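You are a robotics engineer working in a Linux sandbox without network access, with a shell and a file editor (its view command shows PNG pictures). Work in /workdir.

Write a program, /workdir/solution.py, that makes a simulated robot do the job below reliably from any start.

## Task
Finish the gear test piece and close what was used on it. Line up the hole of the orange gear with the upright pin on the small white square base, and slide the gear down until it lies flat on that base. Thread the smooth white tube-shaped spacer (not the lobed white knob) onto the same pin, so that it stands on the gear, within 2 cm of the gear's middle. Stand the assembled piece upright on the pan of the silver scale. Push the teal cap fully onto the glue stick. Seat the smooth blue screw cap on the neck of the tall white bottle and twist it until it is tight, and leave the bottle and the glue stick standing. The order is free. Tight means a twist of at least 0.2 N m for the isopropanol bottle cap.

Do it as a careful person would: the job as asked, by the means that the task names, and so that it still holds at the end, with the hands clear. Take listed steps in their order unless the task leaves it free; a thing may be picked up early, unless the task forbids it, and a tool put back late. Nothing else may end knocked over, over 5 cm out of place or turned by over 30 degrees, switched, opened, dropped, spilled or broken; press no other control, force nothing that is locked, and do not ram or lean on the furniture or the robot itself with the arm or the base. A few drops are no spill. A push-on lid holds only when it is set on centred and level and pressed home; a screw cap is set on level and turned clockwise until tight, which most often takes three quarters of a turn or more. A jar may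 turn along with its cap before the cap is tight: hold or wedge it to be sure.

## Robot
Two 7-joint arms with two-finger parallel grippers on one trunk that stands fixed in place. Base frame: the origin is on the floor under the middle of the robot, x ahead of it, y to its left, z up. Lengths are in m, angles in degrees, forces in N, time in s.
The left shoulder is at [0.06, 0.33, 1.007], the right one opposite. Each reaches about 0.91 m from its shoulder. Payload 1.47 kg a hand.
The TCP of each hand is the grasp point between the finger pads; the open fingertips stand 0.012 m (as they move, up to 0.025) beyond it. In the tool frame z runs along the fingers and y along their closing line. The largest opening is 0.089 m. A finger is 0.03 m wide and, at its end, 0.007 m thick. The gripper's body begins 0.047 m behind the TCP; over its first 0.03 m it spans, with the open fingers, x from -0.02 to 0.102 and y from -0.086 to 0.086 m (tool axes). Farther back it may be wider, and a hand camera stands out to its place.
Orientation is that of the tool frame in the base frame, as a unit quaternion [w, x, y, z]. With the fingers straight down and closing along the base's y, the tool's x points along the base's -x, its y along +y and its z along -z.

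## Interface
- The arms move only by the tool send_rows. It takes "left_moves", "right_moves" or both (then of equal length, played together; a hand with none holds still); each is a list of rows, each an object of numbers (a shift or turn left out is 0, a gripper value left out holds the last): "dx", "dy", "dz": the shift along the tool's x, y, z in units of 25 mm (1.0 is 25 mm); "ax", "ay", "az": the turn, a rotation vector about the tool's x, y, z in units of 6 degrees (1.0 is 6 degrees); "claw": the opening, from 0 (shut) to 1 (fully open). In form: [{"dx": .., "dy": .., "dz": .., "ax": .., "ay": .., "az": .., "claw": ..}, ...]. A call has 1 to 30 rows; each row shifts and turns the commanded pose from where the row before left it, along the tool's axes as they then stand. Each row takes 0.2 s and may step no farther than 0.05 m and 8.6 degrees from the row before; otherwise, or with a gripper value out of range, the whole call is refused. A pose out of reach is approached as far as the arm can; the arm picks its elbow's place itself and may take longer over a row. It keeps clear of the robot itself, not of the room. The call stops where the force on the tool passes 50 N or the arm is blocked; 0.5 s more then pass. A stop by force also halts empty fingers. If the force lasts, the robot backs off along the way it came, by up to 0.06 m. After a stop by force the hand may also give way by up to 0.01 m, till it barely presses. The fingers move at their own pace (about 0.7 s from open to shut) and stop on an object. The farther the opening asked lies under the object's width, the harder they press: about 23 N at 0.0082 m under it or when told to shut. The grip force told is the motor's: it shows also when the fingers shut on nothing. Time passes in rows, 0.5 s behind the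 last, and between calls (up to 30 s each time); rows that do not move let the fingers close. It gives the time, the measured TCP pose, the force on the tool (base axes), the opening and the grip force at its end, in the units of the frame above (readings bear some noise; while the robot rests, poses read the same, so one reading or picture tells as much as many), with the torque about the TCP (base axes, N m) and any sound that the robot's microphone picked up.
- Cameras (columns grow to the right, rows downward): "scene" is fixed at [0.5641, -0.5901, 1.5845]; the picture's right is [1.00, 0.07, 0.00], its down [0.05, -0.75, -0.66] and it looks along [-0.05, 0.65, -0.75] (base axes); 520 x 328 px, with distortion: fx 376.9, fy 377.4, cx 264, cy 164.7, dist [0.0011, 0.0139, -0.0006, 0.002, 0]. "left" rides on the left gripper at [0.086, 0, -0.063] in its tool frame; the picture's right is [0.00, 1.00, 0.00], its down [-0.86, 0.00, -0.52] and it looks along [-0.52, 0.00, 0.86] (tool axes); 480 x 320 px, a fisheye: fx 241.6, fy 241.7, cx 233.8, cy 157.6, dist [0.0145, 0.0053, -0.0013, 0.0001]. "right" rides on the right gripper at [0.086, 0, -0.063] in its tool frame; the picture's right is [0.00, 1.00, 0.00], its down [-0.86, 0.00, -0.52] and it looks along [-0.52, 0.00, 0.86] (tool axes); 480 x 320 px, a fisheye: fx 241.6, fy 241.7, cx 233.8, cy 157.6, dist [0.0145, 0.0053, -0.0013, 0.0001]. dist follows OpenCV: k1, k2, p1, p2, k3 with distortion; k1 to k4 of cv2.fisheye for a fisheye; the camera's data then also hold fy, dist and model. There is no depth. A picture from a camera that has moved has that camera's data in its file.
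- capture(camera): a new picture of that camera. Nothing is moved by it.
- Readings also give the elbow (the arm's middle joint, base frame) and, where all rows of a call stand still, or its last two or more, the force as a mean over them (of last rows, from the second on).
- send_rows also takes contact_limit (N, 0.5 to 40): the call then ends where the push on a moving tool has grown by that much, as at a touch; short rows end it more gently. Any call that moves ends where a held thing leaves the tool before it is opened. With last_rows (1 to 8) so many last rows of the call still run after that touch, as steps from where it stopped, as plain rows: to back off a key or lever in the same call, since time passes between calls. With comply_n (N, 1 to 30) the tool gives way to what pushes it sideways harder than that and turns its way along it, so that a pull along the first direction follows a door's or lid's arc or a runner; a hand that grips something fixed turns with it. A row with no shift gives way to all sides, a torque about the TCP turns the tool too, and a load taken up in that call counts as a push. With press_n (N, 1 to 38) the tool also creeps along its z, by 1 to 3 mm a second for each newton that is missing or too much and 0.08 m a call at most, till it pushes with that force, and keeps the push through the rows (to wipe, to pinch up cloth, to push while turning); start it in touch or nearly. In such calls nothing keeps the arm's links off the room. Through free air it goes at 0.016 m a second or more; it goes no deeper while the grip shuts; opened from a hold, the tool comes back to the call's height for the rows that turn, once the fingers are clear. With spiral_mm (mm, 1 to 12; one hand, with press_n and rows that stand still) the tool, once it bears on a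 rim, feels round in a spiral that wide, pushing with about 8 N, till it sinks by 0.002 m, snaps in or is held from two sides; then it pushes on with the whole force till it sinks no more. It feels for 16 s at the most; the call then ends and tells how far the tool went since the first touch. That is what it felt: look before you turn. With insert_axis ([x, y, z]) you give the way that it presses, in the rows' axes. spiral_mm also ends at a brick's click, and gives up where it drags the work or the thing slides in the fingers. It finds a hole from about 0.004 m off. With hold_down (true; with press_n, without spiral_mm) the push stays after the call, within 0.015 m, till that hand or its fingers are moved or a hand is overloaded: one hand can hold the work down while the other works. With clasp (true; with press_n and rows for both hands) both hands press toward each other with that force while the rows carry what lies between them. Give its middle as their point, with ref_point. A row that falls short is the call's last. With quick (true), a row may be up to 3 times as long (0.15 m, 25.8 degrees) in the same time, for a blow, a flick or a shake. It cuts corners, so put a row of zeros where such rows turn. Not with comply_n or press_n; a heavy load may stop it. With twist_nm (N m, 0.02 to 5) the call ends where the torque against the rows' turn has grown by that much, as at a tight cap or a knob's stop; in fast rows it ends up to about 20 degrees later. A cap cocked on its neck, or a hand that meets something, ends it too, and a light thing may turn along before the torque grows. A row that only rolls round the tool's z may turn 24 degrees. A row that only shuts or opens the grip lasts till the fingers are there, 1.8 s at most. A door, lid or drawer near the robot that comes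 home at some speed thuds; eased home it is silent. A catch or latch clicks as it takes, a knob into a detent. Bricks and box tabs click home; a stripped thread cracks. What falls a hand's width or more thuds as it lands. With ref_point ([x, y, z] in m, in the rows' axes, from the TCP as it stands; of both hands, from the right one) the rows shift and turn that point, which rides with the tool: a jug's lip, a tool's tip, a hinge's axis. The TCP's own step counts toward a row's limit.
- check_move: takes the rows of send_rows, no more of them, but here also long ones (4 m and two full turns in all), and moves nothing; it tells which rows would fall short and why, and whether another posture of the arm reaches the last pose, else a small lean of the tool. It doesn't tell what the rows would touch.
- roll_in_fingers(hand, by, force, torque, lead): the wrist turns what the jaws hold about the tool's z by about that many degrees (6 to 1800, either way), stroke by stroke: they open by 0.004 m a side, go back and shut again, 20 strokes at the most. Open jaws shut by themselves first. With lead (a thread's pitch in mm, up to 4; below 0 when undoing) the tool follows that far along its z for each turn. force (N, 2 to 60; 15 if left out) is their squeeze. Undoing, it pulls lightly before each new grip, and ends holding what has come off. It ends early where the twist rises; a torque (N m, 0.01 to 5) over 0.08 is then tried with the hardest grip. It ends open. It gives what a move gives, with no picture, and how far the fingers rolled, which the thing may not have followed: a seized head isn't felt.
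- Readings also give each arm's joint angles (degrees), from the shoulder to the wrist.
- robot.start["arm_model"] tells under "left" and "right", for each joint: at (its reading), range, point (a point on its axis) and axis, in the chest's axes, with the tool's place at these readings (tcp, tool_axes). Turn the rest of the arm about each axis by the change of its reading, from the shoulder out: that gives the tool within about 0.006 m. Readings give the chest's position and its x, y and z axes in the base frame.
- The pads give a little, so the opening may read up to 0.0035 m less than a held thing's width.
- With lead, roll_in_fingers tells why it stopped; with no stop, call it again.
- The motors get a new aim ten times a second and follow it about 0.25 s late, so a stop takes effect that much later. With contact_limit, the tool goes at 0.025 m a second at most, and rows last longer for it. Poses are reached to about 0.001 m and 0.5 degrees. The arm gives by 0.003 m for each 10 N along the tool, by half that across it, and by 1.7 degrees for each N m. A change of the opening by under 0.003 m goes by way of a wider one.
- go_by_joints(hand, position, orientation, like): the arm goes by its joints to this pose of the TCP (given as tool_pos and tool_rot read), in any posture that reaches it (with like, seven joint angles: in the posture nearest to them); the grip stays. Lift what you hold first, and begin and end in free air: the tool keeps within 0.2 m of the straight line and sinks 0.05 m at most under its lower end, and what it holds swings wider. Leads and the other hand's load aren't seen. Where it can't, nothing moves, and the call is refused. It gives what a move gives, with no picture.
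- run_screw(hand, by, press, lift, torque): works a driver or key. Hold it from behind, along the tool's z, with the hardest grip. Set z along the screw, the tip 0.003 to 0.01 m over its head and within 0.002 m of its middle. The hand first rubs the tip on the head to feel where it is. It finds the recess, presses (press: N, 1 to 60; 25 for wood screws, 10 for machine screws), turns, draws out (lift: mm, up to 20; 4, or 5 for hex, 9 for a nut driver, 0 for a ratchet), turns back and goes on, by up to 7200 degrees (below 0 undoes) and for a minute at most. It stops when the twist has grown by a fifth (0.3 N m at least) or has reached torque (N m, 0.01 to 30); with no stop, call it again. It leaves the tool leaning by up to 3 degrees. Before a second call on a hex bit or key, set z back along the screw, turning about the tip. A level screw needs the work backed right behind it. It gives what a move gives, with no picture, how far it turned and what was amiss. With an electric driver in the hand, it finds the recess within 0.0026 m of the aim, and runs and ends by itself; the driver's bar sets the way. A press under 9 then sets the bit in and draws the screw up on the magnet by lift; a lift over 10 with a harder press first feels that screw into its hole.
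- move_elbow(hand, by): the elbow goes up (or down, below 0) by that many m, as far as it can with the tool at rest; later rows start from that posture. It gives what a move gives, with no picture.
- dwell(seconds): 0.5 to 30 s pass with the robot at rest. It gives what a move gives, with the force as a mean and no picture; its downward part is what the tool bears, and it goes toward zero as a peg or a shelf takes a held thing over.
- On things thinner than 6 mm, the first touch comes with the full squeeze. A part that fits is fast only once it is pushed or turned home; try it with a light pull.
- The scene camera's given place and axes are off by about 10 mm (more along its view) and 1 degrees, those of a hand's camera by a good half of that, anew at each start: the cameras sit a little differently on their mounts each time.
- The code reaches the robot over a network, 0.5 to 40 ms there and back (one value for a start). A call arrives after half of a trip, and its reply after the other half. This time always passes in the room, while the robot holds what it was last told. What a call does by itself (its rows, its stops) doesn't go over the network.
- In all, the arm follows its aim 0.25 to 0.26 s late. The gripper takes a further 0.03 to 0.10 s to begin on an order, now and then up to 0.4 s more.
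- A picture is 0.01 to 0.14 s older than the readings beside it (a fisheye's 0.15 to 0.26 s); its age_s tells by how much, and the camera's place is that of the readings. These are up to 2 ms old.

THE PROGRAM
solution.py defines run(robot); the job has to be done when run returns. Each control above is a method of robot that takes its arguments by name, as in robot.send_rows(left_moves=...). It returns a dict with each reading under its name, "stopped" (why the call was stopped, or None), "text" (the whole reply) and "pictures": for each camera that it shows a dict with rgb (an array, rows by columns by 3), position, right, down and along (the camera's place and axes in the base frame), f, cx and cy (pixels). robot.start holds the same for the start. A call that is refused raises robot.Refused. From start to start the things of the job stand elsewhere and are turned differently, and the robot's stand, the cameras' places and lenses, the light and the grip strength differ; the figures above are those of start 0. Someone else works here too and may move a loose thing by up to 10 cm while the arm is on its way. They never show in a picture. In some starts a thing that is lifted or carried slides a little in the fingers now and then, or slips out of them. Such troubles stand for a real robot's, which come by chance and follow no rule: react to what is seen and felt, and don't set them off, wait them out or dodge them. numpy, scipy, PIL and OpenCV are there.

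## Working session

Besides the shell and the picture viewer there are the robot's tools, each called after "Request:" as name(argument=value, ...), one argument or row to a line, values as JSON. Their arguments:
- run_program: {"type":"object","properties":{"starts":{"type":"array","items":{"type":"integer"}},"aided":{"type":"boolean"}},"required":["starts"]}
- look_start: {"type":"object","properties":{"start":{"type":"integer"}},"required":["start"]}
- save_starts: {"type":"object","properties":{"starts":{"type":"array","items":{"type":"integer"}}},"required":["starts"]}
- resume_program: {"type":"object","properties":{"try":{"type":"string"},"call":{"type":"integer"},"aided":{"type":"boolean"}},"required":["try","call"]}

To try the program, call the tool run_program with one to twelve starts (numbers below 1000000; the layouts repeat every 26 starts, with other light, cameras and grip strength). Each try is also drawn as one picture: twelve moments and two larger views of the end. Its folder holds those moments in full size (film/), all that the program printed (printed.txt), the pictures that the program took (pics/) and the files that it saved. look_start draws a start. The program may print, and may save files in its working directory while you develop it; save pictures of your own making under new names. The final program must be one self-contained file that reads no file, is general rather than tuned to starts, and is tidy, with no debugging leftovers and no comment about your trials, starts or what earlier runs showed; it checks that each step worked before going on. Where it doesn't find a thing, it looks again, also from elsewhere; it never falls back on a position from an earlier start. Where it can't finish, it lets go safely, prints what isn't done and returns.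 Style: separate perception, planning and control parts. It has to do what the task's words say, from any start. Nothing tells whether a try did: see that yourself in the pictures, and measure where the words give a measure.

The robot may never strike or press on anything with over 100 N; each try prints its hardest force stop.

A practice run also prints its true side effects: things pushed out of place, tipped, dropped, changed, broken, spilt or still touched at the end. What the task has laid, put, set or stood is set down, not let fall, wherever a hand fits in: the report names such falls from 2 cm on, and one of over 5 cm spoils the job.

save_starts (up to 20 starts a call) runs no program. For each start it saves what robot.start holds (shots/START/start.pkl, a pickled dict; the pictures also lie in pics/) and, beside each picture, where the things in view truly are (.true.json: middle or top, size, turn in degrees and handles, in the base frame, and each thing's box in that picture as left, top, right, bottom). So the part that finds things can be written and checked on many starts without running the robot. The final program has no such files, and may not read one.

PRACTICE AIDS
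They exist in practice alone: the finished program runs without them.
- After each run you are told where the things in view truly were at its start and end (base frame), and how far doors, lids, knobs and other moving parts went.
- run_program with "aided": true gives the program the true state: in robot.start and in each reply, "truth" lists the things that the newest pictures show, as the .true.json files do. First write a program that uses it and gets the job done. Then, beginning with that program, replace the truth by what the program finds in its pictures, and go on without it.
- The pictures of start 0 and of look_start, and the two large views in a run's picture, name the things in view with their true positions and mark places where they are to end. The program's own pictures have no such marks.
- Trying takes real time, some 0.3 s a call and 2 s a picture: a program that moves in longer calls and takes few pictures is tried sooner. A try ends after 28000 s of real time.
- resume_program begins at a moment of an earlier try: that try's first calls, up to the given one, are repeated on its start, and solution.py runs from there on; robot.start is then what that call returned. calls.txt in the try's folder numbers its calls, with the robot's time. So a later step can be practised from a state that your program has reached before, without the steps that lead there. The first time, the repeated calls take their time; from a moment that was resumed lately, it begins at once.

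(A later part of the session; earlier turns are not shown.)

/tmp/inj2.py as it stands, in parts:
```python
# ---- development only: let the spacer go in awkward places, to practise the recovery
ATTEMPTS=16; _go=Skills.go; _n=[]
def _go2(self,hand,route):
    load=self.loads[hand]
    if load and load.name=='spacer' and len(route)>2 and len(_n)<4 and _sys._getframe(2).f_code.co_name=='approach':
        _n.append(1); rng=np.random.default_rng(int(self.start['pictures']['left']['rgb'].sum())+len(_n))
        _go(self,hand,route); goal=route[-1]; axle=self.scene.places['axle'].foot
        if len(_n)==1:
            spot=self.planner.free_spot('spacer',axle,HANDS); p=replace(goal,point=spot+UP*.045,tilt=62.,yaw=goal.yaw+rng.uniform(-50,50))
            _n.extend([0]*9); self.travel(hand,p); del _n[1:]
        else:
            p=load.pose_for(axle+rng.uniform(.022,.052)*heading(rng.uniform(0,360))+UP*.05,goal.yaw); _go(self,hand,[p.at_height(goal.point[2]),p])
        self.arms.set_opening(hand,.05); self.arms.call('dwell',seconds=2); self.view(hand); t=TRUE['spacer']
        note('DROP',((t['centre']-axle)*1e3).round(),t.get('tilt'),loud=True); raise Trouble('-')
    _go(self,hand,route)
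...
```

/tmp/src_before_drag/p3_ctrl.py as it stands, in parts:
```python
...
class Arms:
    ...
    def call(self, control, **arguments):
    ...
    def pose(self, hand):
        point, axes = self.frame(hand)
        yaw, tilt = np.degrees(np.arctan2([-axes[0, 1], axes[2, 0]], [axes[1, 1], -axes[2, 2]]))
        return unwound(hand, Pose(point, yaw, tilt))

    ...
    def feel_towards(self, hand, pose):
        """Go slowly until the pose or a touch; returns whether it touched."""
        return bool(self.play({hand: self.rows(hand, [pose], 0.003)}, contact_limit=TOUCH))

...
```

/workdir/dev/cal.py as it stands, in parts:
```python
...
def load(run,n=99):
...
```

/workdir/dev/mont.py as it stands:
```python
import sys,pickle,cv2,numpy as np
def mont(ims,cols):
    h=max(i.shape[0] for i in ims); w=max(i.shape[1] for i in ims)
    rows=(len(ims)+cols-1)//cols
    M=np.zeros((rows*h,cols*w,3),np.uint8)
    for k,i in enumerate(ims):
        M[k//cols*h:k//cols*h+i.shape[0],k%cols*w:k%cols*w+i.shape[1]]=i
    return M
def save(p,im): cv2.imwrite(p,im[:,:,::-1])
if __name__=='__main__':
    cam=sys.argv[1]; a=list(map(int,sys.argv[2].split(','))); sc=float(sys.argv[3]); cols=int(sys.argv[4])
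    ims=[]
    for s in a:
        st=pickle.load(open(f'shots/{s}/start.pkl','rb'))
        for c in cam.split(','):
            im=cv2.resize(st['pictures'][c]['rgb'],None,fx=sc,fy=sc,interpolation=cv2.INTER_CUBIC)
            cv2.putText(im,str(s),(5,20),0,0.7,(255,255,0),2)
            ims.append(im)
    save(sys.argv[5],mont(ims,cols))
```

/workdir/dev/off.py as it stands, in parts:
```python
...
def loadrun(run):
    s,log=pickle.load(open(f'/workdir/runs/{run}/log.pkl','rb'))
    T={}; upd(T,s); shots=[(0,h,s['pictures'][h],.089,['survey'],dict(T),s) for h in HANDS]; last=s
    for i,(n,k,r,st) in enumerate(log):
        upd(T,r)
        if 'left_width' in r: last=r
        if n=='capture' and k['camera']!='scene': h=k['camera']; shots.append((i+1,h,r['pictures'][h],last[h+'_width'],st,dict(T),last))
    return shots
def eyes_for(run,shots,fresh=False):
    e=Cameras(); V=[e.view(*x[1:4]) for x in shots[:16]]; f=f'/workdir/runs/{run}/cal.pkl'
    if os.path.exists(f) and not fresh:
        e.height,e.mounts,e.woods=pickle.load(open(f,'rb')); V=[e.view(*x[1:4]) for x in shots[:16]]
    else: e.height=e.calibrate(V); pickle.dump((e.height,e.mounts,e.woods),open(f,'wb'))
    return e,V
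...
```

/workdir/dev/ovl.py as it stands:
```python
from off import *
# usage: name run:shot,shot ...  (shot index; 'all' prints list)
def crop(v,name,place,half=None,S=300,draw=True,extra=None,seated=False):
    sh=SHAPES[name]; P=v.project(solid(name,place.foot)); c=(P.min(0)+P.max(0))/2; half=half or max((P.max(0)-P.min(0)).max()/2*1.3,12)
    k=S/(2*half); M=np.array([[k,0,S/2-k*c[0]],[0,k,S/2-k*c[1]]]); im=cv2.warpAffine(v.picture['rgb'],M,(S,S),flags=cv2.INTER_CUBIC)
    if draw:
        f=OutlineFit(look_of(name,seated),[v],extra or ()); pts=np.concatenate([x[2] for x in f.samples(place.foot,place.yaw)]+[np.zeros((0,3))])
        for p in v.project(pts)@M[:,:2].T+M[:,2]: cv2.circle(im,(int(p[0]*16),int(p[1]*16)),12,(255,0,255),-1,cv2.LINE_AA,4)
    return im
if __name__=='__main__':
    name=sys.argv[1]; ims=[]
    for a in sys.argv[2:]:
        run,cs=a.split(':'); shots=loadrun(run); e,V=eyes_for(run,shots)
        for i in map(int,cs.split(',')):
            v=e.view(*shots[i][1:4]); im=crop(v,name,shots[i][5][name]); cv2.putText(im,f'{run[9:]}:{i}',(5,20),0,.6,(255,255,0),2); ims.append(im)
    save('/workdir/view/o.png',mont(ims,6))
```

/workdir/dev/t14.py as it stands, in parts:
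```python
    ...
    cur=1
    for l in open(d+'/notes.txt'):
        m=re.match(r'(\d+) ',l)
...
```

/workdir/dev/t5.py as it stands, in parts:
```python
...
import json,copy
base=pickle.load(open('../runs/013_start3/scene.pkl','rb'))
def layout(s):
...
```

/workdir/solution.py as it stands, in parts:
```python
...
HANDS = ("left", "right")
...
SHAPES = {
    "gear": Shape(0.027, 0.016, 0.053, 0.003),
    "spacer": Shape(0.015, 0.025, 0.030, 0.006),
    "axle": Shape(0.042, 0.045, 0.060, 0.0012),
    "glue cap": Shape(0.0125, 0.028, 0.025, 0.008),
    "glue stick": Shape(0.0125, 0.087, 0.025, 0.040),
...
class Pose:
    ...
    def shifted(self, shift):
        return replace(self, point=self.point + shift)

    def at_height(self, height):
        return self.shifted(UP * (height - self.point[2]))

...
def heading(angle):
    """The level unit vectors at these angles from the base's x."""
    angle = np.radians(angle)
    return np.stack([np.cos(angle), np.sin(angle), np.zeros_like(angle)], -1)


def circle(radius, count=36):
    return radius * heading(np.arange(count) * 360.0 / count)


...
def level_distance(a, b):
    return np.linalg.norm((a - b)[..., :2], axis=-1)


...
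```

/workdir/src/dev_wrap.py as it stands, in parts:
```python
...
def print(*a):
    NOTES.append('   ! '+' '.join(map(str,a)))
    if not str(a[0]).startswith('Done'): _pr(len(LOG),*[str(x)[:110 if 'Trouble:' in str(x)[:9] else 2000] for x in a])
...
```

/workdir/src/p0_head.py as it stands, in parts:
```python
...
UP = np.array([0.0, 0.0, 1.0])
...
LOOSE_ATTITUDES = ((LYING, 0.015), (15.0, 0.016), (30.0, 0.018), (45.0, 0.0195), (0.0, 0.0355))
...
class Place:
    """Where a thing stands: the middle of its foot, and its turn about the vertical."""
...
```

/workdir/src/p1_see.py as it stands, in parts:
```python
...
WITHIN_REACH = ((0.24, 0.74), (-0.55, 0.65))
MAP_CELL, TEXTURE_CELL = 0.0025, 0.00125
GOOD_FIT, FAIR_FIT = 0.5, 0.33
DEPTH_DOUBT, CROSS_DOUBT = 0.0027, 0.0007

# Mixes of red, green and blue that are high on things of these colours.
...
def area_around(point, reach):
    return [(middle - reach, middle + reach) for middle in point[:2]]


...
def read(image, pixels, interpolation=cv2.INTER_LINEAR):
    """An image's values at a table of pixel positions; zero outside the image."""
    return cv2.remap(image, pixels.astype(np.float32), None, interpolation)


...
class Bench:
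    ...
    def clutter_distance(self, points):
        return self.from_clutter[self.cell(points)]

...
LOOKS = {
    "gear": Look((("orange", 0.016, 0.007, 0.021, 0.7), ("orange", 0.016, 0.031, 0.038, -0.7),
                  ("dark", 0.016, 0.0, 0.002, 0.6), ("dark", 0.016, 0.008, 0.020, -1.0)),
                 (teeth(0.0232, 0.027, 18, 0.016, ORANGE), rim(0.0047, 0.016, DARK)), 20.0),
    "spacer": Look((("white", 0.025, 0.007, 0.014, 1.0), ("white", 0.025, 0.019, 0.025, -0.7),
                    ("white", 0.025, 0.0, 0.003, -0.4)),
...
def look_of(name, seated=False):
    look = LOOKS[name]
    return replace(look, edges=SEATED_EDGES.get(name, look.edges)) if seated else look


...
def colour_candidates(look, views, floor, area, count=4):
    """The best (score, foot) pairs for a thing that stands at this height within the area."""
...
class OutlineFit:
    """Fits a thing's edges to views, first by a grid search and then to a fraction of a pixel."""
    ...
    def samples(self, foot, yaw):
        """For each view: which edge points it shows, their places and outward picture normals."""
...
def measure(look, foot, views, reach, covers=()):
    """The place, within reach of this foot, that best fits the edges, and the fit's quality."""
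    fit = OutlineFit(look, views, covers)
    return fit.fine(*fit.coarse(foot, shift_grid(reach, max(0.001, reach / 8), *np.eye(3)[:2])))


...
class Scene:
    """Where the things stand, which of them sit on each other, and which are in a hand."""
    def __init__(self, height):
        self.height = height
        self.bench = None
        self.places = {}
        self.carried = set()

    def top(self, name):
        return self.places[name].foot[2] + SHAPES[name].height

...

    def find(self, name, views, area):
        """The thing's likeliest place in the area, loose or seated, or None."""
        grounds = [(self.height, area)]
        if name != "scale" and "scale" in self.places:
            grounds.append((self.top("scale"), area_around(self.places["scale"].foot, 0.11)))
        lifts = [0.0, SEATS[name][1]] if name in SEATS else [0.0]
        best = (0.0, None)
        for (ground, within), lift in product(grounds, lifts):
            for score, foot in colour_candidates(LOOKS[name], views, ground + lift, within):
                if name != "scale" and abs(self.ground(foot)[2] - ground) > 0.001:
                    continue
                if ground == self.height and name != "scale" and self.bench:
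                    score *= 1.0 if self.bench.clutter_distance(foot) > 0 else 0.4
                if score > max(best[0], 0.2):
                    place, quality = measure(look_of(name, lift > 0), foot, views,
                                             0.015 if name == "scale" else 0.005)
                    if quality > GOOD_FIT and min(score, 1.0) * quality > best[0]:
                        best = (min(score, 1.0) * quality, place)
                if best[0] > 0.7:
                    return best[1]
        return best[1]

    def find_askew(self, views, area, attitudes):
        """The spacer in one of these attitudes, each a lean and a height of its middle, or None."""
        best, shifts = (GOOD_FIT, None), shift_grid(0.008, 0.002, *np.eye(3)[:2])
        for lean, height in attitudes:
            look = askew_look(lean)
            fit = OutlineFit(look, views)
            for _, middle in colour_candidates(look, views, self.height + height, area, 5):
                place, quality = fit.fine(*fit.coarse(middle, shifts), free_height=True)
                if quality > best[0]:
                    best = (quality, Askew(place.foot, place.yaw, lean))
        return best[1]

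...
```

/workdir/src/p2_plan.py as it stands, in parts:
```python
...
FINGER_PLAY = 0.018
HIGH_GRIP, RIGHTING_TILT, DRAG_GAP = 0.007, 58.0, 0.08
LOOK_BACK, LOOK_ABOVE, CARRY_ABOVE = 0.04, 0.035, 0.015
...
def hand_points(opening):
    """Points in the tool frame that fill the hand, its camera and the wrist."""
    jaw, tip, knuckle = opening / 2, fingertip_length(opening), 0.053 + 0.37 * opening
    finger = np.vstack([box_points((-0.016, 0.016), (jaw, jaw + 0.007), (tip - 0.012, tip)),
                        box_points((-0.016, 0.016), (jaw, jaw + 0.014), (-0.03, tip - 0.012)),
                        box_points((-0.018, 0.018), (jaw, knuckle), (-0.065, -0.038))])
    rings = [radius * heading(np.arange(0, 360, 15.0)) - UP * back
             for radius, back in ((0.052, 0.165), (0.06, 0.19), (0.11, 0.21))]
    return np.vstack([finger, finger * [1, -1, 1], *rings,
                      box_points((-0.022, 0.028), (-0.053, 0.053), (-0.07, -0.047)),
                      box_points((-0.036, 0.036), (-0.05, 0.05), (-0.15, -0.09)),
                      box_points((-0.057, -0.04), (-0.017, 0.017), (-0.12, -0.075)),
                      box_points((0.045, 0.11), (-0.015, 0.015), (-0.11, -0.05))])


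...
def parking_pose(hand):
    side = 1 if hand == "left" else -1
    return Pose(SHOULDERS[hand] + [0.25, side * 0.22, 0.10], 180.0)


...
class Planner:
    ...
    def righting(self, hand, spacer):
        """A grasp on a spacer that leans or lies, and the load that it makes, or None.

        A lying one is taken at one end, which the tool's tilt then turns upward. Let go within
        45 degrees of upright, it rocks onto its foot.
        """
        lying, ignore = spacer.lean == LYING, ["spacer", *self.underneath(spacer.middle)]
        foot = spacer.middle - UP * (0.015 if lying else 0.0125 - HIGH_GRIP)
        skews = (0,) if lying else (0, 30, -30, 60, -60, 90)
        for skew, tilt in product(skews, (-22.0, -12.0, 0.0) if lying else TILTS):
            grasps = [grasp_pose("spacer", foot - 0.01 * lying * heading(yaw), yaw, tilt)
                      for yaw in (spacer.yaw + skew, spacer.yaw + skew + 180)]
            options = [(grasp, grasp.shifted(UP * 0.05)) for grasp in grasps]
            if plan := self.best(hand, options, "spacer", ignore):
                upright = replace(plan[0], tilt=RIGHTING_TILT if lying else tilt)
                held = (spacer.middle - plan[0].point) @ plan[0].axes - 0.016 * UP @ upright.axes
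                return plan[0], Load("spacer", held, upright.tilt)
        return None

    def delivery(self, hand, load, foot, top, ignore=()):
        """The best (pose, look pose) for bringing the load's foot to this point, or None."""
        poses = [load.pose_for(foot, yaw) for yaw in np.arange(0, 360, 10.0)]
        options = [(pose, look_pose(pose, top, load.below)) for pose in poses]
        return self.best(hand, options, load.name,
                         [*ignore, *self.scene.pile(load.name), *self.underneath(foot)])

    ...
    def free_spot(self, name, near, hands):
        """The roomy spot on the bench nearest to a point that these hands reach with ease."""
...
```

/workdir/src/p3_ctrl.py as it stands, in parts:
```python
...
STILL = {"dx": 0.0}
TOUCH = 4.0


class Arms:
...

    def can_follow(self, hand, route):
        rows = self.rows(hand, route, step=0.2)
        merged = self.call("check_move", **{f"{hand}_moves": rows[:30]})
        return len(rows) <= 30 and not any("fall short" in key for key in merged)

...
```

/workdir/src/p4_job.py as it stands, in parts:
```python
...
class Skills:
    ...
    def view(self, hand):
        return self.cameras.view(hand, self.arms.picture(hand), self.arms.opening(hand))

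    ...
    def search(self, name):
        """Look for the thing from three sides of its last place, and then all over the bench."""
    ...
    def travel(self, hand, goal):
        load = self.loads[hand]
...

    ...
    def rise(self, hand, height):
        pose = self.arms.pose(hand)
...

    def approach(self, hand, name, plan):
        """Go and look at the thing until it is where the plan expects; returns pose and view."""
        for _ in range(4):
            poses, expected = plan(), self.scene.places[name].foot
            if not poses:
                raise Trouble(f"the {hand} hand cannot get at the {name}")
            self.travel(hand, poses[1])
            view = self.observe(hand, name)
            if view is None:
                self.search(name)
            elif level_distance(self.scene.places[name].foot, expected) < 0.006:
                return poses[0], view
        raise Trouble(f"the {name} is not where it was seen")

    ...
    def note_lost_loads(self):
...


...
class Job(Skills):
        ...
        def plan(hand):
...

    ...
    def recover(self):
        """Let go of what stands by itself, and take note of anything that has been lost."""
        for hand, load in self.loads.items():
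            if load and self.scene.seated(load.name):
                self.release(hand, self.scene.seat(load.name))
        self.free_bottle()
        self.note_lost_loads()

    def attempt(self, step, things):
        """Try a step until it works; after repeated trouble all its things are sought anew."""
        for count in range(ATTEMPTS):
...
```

```bash
cd /workdir/dev; grep -E "measure spacer [23] q 0.(5|6|7|8)" ../runs/02[3-5]_*/notes.txt | awk '{print $1,$5,$7,$8,$9,$10,$11}' | sed 's|../runs/||; s|/notes.txt||' | sort -k3 -r | grep -v start1025 | head -12;  grep -E "measure spacer [23] q 0.(6|7|8)" ../runs/025_start1025/notes.txt | sort | uniq -c | sort -k7 -r| head -3; cat > t15.py <<'E'
from off import *
from ovl import crop
_f=OutlineFit.fine; Q=[]
def fine(s,*a,**k):
    p,q=_f(s,*a,**k)
    if k: Q.append((q,p.foot,round(np.degrees(np.arcsin(s.lean[0,2])))))
    return p,q
OutlineFit.fine=fine; ims=[]
for run in sys.argv[1:]:
    shots=loadrun(run); e,V=eyes_for(run,shots); sc=Scene(e.height); s,log=pickle.load(open(f'../runs/{run}/log.pkl','rb'))
    cur=0
    for l in open(f'../runs/{run}/notes.txt'):
        if l[0].isdigit(): cur=int(l.split()[0])
        if '# askew' in l and cur<400:
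            S=[x for x in shots if x[0]<=cur][-3:]; W=[e.view(*x[1:4]) for x in S]
            t=[x for c in log[:cur] for x in c[2].get('truth') or [] if x['name']=='printed spacer'][-1]; Q.clear()
            sc.find_askew(W,area_around(W[1].tool_point,.2),LOOSE_ATTITUDES); c=np.array(t['centre'])
            print(run,cur,t.get('tilt'),'true',[(round(q,2),l) for q,p,l in Q if np.linalg.norm(p-c)<.006],'false',sorted([round(q,2) for q,p,l in Q if np.linalg.norm(p-c)>.006])[::-1][:3])
            ims+=[crop(v,'spacer',Place(c-UP*.0125),half=35,S=200,draw=False) for v in W]
save('/workdir/view/a.png',mont(ims,6))
E
OMP_NUM_THREADS=1 python t15.py 025_start1024 025_start1026 025_start1025| sed 's/np.float64//g'; python - <<'E'
import pickle,glob
for f in sorted(glob.glob('/workdir/runs/023_*/log.pkl')):
    s,l=pickle.load(open(f,'rb')); r=[x[2] for x in l if 'left_elbow' in x[2]][-1]
    print([int(x) for x in r['left_joint angles']],[int(x) for x in r['right_joint angles']])
E
```

```text
025_start1026: 3 0.62 [ 660.1 -179.9 760.3]
025_start1026: 2 0.60 [780. 122.9 783.3] [1.82
025_start1026: 2 0.59 [779.5 123.6 783.3] [1.06
023_start1003: 2 0.59 [603.6 -73. 777.9] [2.21
023_start1003: 2 0.58 [609.2 -50.5 777.9] [2.87
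023_start1012: 2 0.58 [559.1 21.9 760.7] [
025_start1026: 2 0.58 [480.6 53.7 760.3] [-5.06
023_start1008: 2 0.57 [498.8 252.9 759.9] [
023_start1008: 2 0.57 [482.1 239.6 759.9] [
023_start1012: 2 0.56 [559.2 43.3 760.7] [2.38
025_start1026: 2 0.54 [631. -42.1 778.3] [
025_start1026: 2 0.53 [633.2 -42.9 778.3] [
025_start1024 97 90 true [(np.float32(0.8), 90), (np.float32(0.35), 15), (np.float32(0.31), 30)] false [np.float32(0.48), np.float32(0.41), np.float32(0.4)]
025_start1024 216 90 true [(np.float32(0.76), 90), (np.float32(0.34), 15)] false [np.float32(0.5), np.float32(0.49), np.float32(0.37)]
025_start1026 169 157 true [] false [np.float32(0.5), np.float32(0.44), np.float32(0.42)]
025_start1026 228 157 true [(np.float32(0.41), 90), (np.float32(0.78), 15), (np.float32(0.68), 30)] false [np.float32(0.51), np.float32(0.49), np.float32(0.45)]
025_start1026 313 90 true [(np.float32(0.89), 90), (np.float32(0.32), 15), (np.float32(0.41), 30)] false [np.float32(0.63), np.float32(0.44), np.float32(0.43)]
025_start1025 124 180 true [(np.float32(0.94), 0)] false [np.float32(0.46), np.float32(0.45), np.float32(0.35)]
025_start1025 188 90 true [] false [np.float32(0.58), np.float32(0.45), np.float32(0.43)]
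025_start1025 238 90 true [] false [np.float32(0.48), np.float32(0.47), np.float32(0.46)]
025_start1025 287 90 true [] false [np.float32(0.74), np.float32(0.49), np.float32(0.43)]
025_start1025 336 90 true [] false [np.float32(0.64), np.float32(0.46), np.float32(0.44)]
025_start1025 385 90 true [] false [np.float32(0.83), np.float32(0.5), np.float32(0.42)]
[106, 30, -156, 119, 11, 89, -53] [3, -35, -31, 119, -17, 91, -23]
[-9, -30, -23, 119, -11, 89, -29] [6, -35, -32, 119, -18, 91, -22]
[-7, -30, -24, 119, -12, 89, -27] [14, -38, -36, 118, -21, 93, -17]
[-6, -30, -25, 119, -12, 89, -27] [-7, -30, -24, 119, -12, 88, -28]
[-9, -31, -23, 119, -11, 89, -29] [17, -39, -38, 118, -23, 94, -15]
[9, -36, -34, 118, -19, 92, -19] [-1, -32, -28, 120, -14, 89, -25]
[0, -31, -28, 118, -14, 89, -25] [7, -36, -33, 119, -18, 91, -20]
[-14, -30, -19, 120, -9, 88, -30] [1, -33, -30, 119, -16, 89, -24]
[21, -40, -40, 117, -25, 95, -14] [32, -49, -43, 118, -32, 100, -4]
[35, -51, -44, 117, -33, 101, -4] [19, -41, -39, 119, -25, 94, -14]
[-9, -30, -22, 120, -11, 88, -29] [-3, -31, -26, 119, -13, 89, -26]
[-32, -28, -6, 120, -3, 87, -37] [22, -42, -40, 118, -26, 95, -12]
```

View /workdir/view/a.png

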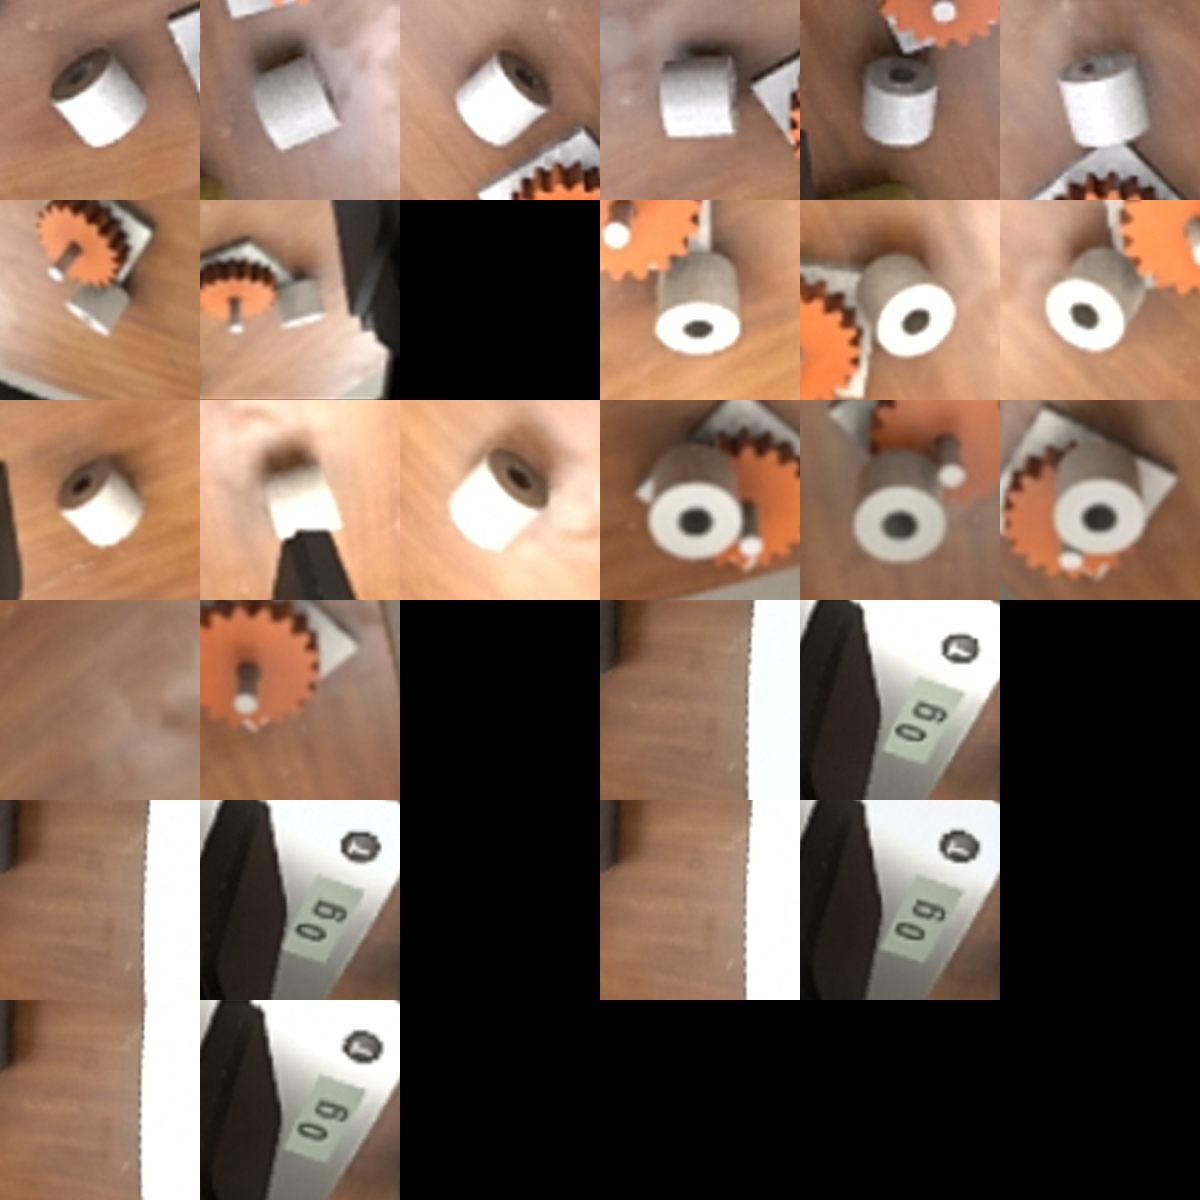

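```bash
cd /workdir && python - <<'E'
def sub(f,a,b,n=1):
    s=open(f).read(); assert s.count(a)>=1,(f,a); open(f,'w').write(s.replace(a,b,n))
def between(f,a,b,new):
    s=open(f).read(); i=s.index(a); j=s.index(b,i); open(f,'w').write(s[:i]+new+s[j:])
f='src/p1_see.py'
sub(f,'GOOD_FIT, FAIR_FIT = 0.5, 0.33\n','FAIR_FIT, GOOD_FIT, ASKEW_FIT = 0.33, 0.5, 0.6\n\n# Other round white things pass for the spacer unless more is asked of it.\nLEAST_FIT = {"spacer": 0.72}\n')
sub(f,'DEPTH_DOUBT, CROSS_DOUBT = 0.0027, 0.0007\n','')
sub(f,'MAP_CELL, TEXTURE_CELL = 0.0025, 0.00125\n','MAP_CELL, TEXTURE_CELL = 0.0025, 0.00125\nDEPTH_DOUBT, CROSS_DOUBT = 0.0027, 0.0007\n')
sub(f,'''        self.carried = set()

    def top''','''        self.carried = set()
        self.refuted = {name: [] for name in SHAPES}

    def top''')
between(f,'        best = (0.0, None)\n        for (ground, within), lift','                if best[0] > 0.7','''        best = (0.1, None)
        for (ground, within), lift in product(grounds, lifts):
            for score, foot in colour_candidates(LOOKS[name], views, ground + lift, within):
                if name != "scale" and abs(self.ground(foot)[2] - ground) > 0.001:
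                    continue
                score = min(score, 1.0) * self.credit(name, foot)
                if score > max(best[0], 0.2):
                    place, quality = measure(look_of(name, lift > 0), foot, views,
                                             0.015 if name == "scale" else 0.005)
                    if quality > LEAST_FIT.get(name, GOOD_FIT) and score * quality > best[0]:
                        best = (score * quality, place)
''')
sub(f,'''    def find(self, name''','''    def credit(self, name, foot):
        """A find counts less in the clutter, and where a closer look has shown nothing."""
        doubts = sum(level_distance(foot, refuted) < 0.007 for refuted in self.refuted[name])
        if self.bench and name != "scale" and self.bench.clutter_distance(foot) == 0:
            doubts += 1
        return 0.4 ** doubts

    def find(self, name''')
sub(f,'best, shifts = (GOOD_FIT, None), shift_grid','best, shifts = (ASKEW_FIT, None), shift_grid')
sub(f,'''                if quality > best[0]:
                    best = (quality, Askew''','''                if quality > best[0] and len(list(fit.samples(place.foot, place.yaw))) > 1:
                    best = (quality, Askew''')
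f='src/p2_plan.py'
between(f,'    rings = [radius * heading(np.arange(0, 360, 15.0))','    return np.vstack([finger','''    wrist = [(0.052, 0.165), (0.06, 0.19), *product((0.055, 0.11), (0.21, 0.25, 0.29))]
    rings = [circle(radius, 24) - UP * back for radius, back in wrist]
''')
sub(f,'''                upright = replace(plan[0], tilt=RIGHTING_TILT if lying else tilt)
''','''                upright = replace(plan[0], tilt=min(tilt + 65.0, STEEPEST_TILT) if lying else tilt)
''')
sub(f,'HIGH_GRIP, RIGHTING_TILT, DRAG_GAP','HIGH_GRIP, STEEPEST_TILT, DRAG_GAP')
f='src/p3_ctrl.py'
sub(f,'TOUCH = 4.0\n','TOUCH = 4.0\nUSUAL_POSTURE = [0.0, -32.0, -28.0, 119.0, -14.0, 90.0, -25.0]\n')
sub(f,'''    def can_follow(''','''    def is_tangled(self, hand):
        """Whether the wrist has flipped over or a joint is at its stop."""
        angles = np.array(self.readings[f"{hand}_joint angles"])
        low, high = np.transpose(self.robot.start["arm_model"][hand]["range"])
        return angles[5] < 0 or np.min([angles - low, high - angles]) < 8

    def swing_to(self, hand, pose):
        """Go to the pose by the joints, into the arm's usual posture."""
        turn = np.roll(Rotation.from_matrix(pose.axes).as_quat(), 1)
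        self.call("go_by_joints", hand=hand, position=pose.point.tolist(),
                  orientation=turn.tolist(), like=USUAL_POSTURE)

    def can_follow(''')
f='src/p4_job.py'
sub(f,'''            if view is None:
                self.search(name)''','''            if view is None:
                self.scene.refuted[name].append(expected)
                self.search(name)''')
sub(f,'''    def approach(self''','''    def untangle(self):
        """Take an arm that is in an awkward posture high over the bench and out of it."""
        for hand in filter(self.arms.is_tangled, HANDS):
            self.rise(hand, parking_pose(hand).point[2])
            self.arms.swing_to(hand, parking_pose(hand))

    def approach(self''')
sub(f,'''        self.note_lost_loads()

''','''        self.note_lost_loads()
        self.untangle()

''')
E
python - <<'E'
s=open('/tmp/inj2.py').read()
a=s.index("            spot=self.planner"); b=s.index("        else:")
s=s[:a]+"""            spot=self.planner.free_spot('spacer',axle,HANDS); p=self.planner.delivery(hand,replace(load,tilt=60.),spot,spot[2])[0].at_height(spot[2]+.04)
            _n.extend([0]*9); self.travel(hand,p.shifted(UP*.04)); self.arms.feel_towards(hand,p.shifted(-UP*.03)); del _n[1:]
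"""+s[b:]
s=s.replace('ATTEMPTS=16','ATTEMPTS=12').replace('len(_n)<4','len(_n)<3').replace("self.view(hand); t=","self.rise(hand,.86); self.view(hand); t=")
open('/tmp/inj2.py','w').write(s)
E
dev/build.sh; cat /tmp/inj2.py >> solution.py; cd dev; sed -n 1,30p t1.py | head -40; sed -n '/def view/p' t5.py
```

```text
1833 ../solution.py
from off import *
from multiprocessing import Pool
def one(run):
    cv2.setNumThreads(1)
    shots=loadrun(run); t=time.time(); e,V=eyes_for(run,shots,'fresh' in sys.argv); T=shots[15][5]; sc=Scene(e.height); out=run
    for n in sorted(SHAPES,key=lambda n:n!='scale'):
        if not sc.recognise(n,V): out+=f' [{n} NONE]'
        elif n in T and np.linalg.norm(sc.places[n].foot-T[n].foot)>.003: out+=f' [{n} {(sc.places[n].foot-T[n].foot)*1e3}]'
    sc.bench=Bench(sc.height,V,sc.places); pickle.dump(sc,open(f'/workdir/runs/{run}/scene.pkl','wb'))
    return out+f' {time.time()-t:.0f}s'
if __name__=='__main__':
    with Pool(2) as p: print(*p.imap(one,[a for a in sys.argv[1:] if '_' in a] or RUNS),sep=' | ')
    def view(s,h): return 1
```

Request:
run_program(
  starts=[1023,1024,1027,1028,1029],
  aided=true,
)

```text
start 1023: the program ran to its end; ended at 493 s after 325 calls; force stops 0; side effects: none; picture: runs/026_start1023/film.png
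truly, at the start (base frame, m): printed gear middle [0.476, 0.055, 0.768], turned 52.0 degrees; test axle foot top [0.577, -0.087, 0.767], turned -180.0 degrees; printed spacer middle [0.444, -0.098, 0.772], turned 84.0 degrees; printed test axle middle [0.577, -0.087, 0.782], turned -180.0 degrees; kitchen scale pan top [0.758, -0.1, 0.778], turned -90.0 degrees; glue stick middle [0.356, 0.316, 0.803], turned 117.0 degrees; isopropanol bottle middle [0.421, -0.222, 0.851], turned 130.0 degrees; glue stick cap middle [0.45, 0.28, 0.774], turned -90.0 degrees; isopropanol bottle cap middle [0.5, -0.2, 0.768], turned -90.0 degrees; sponge middle [0.65, 0.19, 0.776]
truly, at the end (base frame, m): printed gear middle [0.74, -0.1, 0.794], turned 108.0 degrees; test axle foot top [0.74, -0.101, 0.785], turned -160.0 degrees; printed spacer middle [0.74, -0.101, 0.814], turned -58.0 degrees; printed test axle middle [0.74, -0.101, 0.8], turned -160.0 degrees; kitchen scale pan top [0.758, -0.1, 0.778], turned -90.0 degrees; glue stick middle [0.356, 0.316, 0.803], turned 117.0 degrees; isopropanol bottle middle [0.421, -0.222, 0.851], turned 130.0 degrees; glue stick cap middle [0.45, 0.28, 0.774], turned -90.0 degrees
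truly, parts that move: kitchen scale tare button slides from 0 (shut) to 2 (open) mm: -0 at the start, -0 to -0 on the way, -0 at the end; top pedestal drawer slides from 0 (shut) to 455 (open) mm: 0 at the start, 0 to 0 on the way, 0 at the end; filament dryer key slides from 0 (shut) to 3 (open) mm: -0 at the start, -0 to -0 on the way, -0 at the end
83 DROP [-95.  -2.  14.] 90
83 Trouble: -
93 askew (array([480., -91., 774.]), 173, 90.0) ([0.48, -0.09, 0.774], 90)
106 Trouble: the spacer had to be stood up
134 DROP [-23.  56.  14.] 90
134 Trouble: -
160 measure spacer 1 q 0.15 [ 660.2 -234.8  759.8] [-1.04 -3.01]
169 askew (array([553., -34., 776.]), 75, 90.0) ([0.552, -0.032, 0.774], 90)
181 Trouble: the spacer had to be stood up
205 DROP [ 4. 24. 36.] 0
205 Trouble: -
215 askew (array([580., -64., 797.]), 0, 0.0) ([0.58, -0.063, 0.796], 0)
227 Trouble: the spacer had to be stood up
291 Trouble: the move was stopped: stopped in row 7 (right hand): the held thing left the tool; the commanded pose

start 1024: the program ran to its end; ended at 413 s after 267 calls; force stops 0; side effects: bin spacer white tipped; picture: runs/026_start1024/film.png
truly, at the start (base frame, m): printed gear middle [0.466, -0.018, 0.768], turned -25.0 degrees; test axle foot top [0.572, 0.039, 0.767], turned 95.0 degrees; printed spacer middle [0.403, 0.17, 0.772], turned -49.0 degrees; printed test axle middle [0.572, 0.039, 0.782], turned 95.0 degrees; kitchen scale pan top [0.758, -0.1, 0.778], turned -90.0 degrees; glue stick middle [0.528, 0.274, 0.803], turned 171.0 degrees; isopropanol bottle middle [0.495, -0.309, 0.851], turned 74.0 degrees; isopropanol bottle cap middle [0.5, -0.2, 0.768], turned -90.0 degrees; glue stick cap middle [0.45, 0.28, 0.774], turned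 -90.0 degrees; sponge middle [0.65, 0.19, 0.776]; kitchen scale tare button middle [0.654, -0.155, 0.779], slid to -0.0 (shut 0.0, open 0.002)
truly, at the end (base frame, m): printed gear middle [0.74, -0.101, 0.794], turned -38.0 degrees; test axle foot top [0.74, -0.1, 0.785], turned 110.0 degrees; printed spacer middle [0.741, -0.1, 0.814], turned -39.0 degrees; printed test axle middle [0.74, -0.1, 0.8], turned 110.0 degrees; kitchen scale pan top [0.758, -0.1, 0.778], turned -90.0 degrees; glue stick middle [0.528, 0.274, 0.803], turned 171.0 degrees; isopropanol bottle middle [0.495, -0.309, 0.851], turned 74.0 degrees
truly, parts that move: kitchen scale tare button slides from 0 (shut) to 2 (open) mm: -0 at the start, -0 to -0 on the way, -0 at the end
90 DROP [-91.   8.  15.] 90
90 Trouble: -
102 askew (array([481.,  47., 773.]), 167, 90.0) ([0.48, 0.047, 0.774], 90)
114 Trouble: the spacer is not where it should be
142 DROP [-52. -64.  13.] 0
142 Trouble: -
182 DROP [  40. -114.   13.] 180
182 Trouble: -

start 1027: the program ran to its end; ended at 819 s after 611 calls; force stops 0; side effects: bin spacer white tipped; bin spacer white was dropped, not set down; picture: runs/026_start1027/film.png
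truly, at the start (base frame, m): printed gear middle [0.361, 0.372, 0.768], turned -99.0 degrees; test axle foot top [0.412, 0.011, 0.767], turned -147.0 degrees; printed spacer middle [0.504, 0.091, 0.772], turned -138.0 degrees; printed test axle middle [0.412, 0.011, 0.782], turned -147.0 degrees; kitchen scale pan top [0.758, -0.1, 0.778], turned -90.0 degrees; glue stick middle [0.434, 0.465, 0.803], turned -13.0 degrees; isopropanol bottle middle [0.582, -0.308, 0.851], turned 96.0 degrees; glue stick cap middle [0.45, 0.28, 0.774], turned -90.0 degrees; isopropanol bottle cap middle [0.5, -0.2, 0.768], turned -90.0 degrees
truly, at the end (base frame, m): printed gear middle [0.412, 0.01, 0.776], turned -142.0 degrees; test axle foot top [0.412, 0.011, 0.767], turned -147.0 degrees; printed spacer middle [0.185, 0.089, 0.06], turned -104.0 degrees; printed test axle middle [0.412, 0.011, 0.782], turned -147.0 degrees; kitchen scale pan top [0.758, -0.1, 0.778], turned -90.0 degrees; glue stick middle [0.434, 0.465, 0.803], turned -13.0 degrees; isopropanol bottle middle [0.582, -0.308, 0.851], turned 96.0 degrees; glue stick cap middle [0.45, 0.28, 0.774], turned -90.0 degrees
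truly, parts that move: kitchen scale tare button slides from 0 (shut) to 2 (open) mm: -0 at the start, -0 to -0 on the way, -0 at the end
82 Trouble: the move was stopped: stopped in row 8 (left hand): the held thing left the tool; the commanded pose 
110 DROP [-227.   79. -701.] 90
110 Trouble: -
120 askew None ([0.185, 0.089, 0.06], 90)
156 Trouble: the spacer is nowhere to be seen
179 askew None ([0.185, 0.089, 0.06], 90)
215 Trouble: the spacer is nowhere to be seen
225 askew None ([0.185, 0.089, 0.06], 90)
261 Trouble: the spacer is nowhere to be seen
271 askew None ([0.185, 0.089, 0.06], 90)
307 Trouble: the spacer is nowhere to be seen
330 askew None ([0.185, 0.089, 0.06], 90)
366 Trouble: the spacer is nowhere to be seen
376 askew None ([0.185, 0.089, 0.06], 90)
412 Trouble: the spacer is nowhere to be seen
422 askew None ([0.185, 0.089, 0.06], 90)
458 Trouble: the spacer is nowhere to be seen
481 askew None ([0.185, 0.089, 0.06], 90)
517 Trouble: the spacer is nowhere to be seen
527 askew None ([0.185, 0.089, 0.06], 90)
563 Trouble: the spacer is nowhere to be seen
573 askew None ([0.185, 0.089, 0.06], 90)
609 Trouble: the spacer is nowhere to be seen
609 Not done: the test piece, assembled and on the scale

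start 1028: the program ran to its end; ended at 505 s after 280 calls; force stops 0; side effects: bin spacer white tipped; picture: runs/026_start1028/film.png
truly, at the start (base frame, m): printed gear middle [0.546, 0.399, 0.768], turned -155.0 degrees; test axle foot top [0.555, 0.106, 0.767], turned -146.0 degrees; printed spacer middle [0.441, 0.02, 0.772], turned 153.0 degrees; printed test axle middle [0.555, 0.106, 0.782], turned -146.0 degrees; kitchen scale pan top [0.758, -0.05, 0.778], turned -90.0 degrees; glue stick middle [0.424, 0.419, 0.803], turned 65.0 degrees; isopropanol bottle middle [0.37, -0.098, 0.851], turned -2.0 degrees; glue stick cap middle [0.45, 0.33, 0.774], turned -90.0 degrees; isopropanol bottle cap middle [0.5, -0.15, 0.768], turned -90.0 degrees; usb stick middle [0.625, 0.39, 0.764], turned -70.0 degrees; sponge middle [0.65, 0.24, 0.776]
truly, at the end (base frame, m): printed gear middle [0.555, 0.107, 0.776], turned 178.0 degrees; test axle foot top [0.555, 0.106, 0.767], turned -146.0 degrees; printed spacer middle [0.52, 0.073, 0.774], turned 60.0 degrees; printed test axle middle [0.555, 0.106, 0.782], turned -146.0 degrees; kitchen scale pan top [0.758, -0.05, 0.778], turned -90.0 degrees; glue stick middle [0.424, 0.419, 0.803], turned 65.0 degrees; isopropanol bottle middle [0.37, -0.098, 0.851], turned -2.0 degrees; glue stick cap middle [0.45, 0.33, 0.774], turned -90.0 degrees
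truly, parts that move: kitchen scale tare button slides from 0 (shut) to 2 (open) mm: -0 at the start, -0 to -0 on the way, -0 at the end
93 DROP [-78. -37.  14.] 90
93 Trouble: -
103 askew (array([474.,  67., 773.]), 7, 90.0) ([0.475, 0.068, 0.774], 90)
117 Trouble: the spacer had to be stood up
129 measure spacer 1 q 0.00 [482.2  62.3 759.7] [-3.1  -8.17]
155 DROP [-33. -32.  14.] 90
155 Trouble: -
179 askew (array([519.,  72., 774.]), 149, 90.0) ([0.52, 0.073, 0.774], 90)
179 Trouble: no hand can get at the spacer
188 askew (array([519.,  72., 774.]), 150, 90.0) ([0.52, 0.073, 0.774], 90)
188 Trouble: no hand can get at the spacer
197 askew (array([519.,  72., 774.]), 150, 90.0) ([0.52, 0.073, 0.774], 90)
197 Trouble: no hand can get at the spacer
220 askew (array([519.,  72., 773.]), 150, 90.0) ([0.52, 0.073, 0.774], 90)
220 Trouble: no hand can get at the spacer
229 askew (array([519.,  73., 774.]), 150, 90.0) ([0.52, 0.073, 0.774], 90)
229 Trouble: no hand can get at the spacer
238 askew (array([519.,  72., 774.]), 150, 90.0) ([0.52, 0.073, 0.774], 90)
238 Trouble: no hand can get at the spacer
261 askew (array([519.,  72., 774.]), 150, 90.0) ([0.52, 0.073, 0.774], 90)
261 Trouble: no hand can get at the spacer
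270 askew (array([519.,  72., 774.]), 150, 90.0) ([0.52, 0.073, 0.774], 90)
270 Trouble: no hand can get at the spacer
279 askew (array([519.,  72., 774.]), 150, 90.0) ([0.52, 0.073, 0.774], 90)
279 Trouble: no hand can get at the spacer
279 Not done: the test piece, assembled and on the scale

start 1029: the program ran to its end; ended at 410 s after 263 calls; force stops 0; side effects: none; picture: runs/026_start1029/film.png
truly, at the start (base frame, m): printed gear middle [0.352, 0.137, 0.768], turned 175.0 degrees; test axle foot top [0.5, 0.002, 0.767], turned 51.0 degrees; printed spacer middle [0.526, 0.123, 0.772], turned 110.0 degrees; printed test axle middle [0.5, 0.002, 0.782], turned 51.0 degrees; kitchen scale pan top [0.708, -0.1, 0.778], turned -90.0 degrees; glue stick middle [0.471, 0.218, 0.803], turned -157.0 degrees; isopropanol bottle middle [0.332, -0.16, 0.851], turned 65.0 degrees; isopropanol bottle cap middle [0.45, -0.2, 0.768], turned -90.0 degrees; glue stick cap middle [0.4, 0.28, 0.774], turned -90.0 degrees; kitchen scale tare button middle [0.604, -0.155, 0.779], slid to -0.0 (shut 0.0, open 0.002); printed knob middle [0.61, -0.23, 0.772], turned 12.0 degrees; sponge middle [0.6, 0.19, 0.776]; kitchen scale middle [0.69, -0.1, 0.769], turned -90.0 degrees
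truly, at the end (base frame, m): printed gear middle [0.69, -0.1, 0.794], turned 137.0 degrees; test axle foot top [0.69, -0.1, 0.785], turned 19.0 degrees; printed spacer middle [0.69, -0.1, 0.814], turned -177.0 degrees; printed test axle middle [0.69, -0.1, 0.8], turned 19.0 degrees; kitchen scale pan top [0.708, -0.1, 0.778], turned -90.0 degrees; glue stick middle [0.471, 0.218, 0.803], turned -157.0 degrees; isopropanol bottle middle [0.332, -0.16, 0.851], turned 65.0 degrees; sanding block middle [0.585, 0.52, 0.775], turned -95.0 degrees; glue stick cap middle [0.4, 0.28, 0.774], turned -90.0 degrees
truly, parts that move: kitchen scale tare button slides from 0 (shut) to 2 (open) mm: -0 at the start, -0 to -0 on the way, -0 at the end
81 DROP [-73.  53.  14.] 90
81 Trouble: -
93 askew (array([429.,  55., 774.]), 140, 90.0) ([0.428, 0.055, 0.774], 90)
105 Trouble: the spacer had to be stood up
131 DROP [ 41. -28.  12.] 180
131 Trouble: -
175 DROP [ -63. -116.   14.] 90
175 Trouble: -
186 measure spacer 1 q 0.15 [ 613.  -231.   760.2] [ 2.02 -1.3 ]
195 askew (array([ 438., -112.,  775.]), 131, 90.0) ([0.438, -0.113, 0.774], 90)
207 Trouble: the spacer had to be stood up
```

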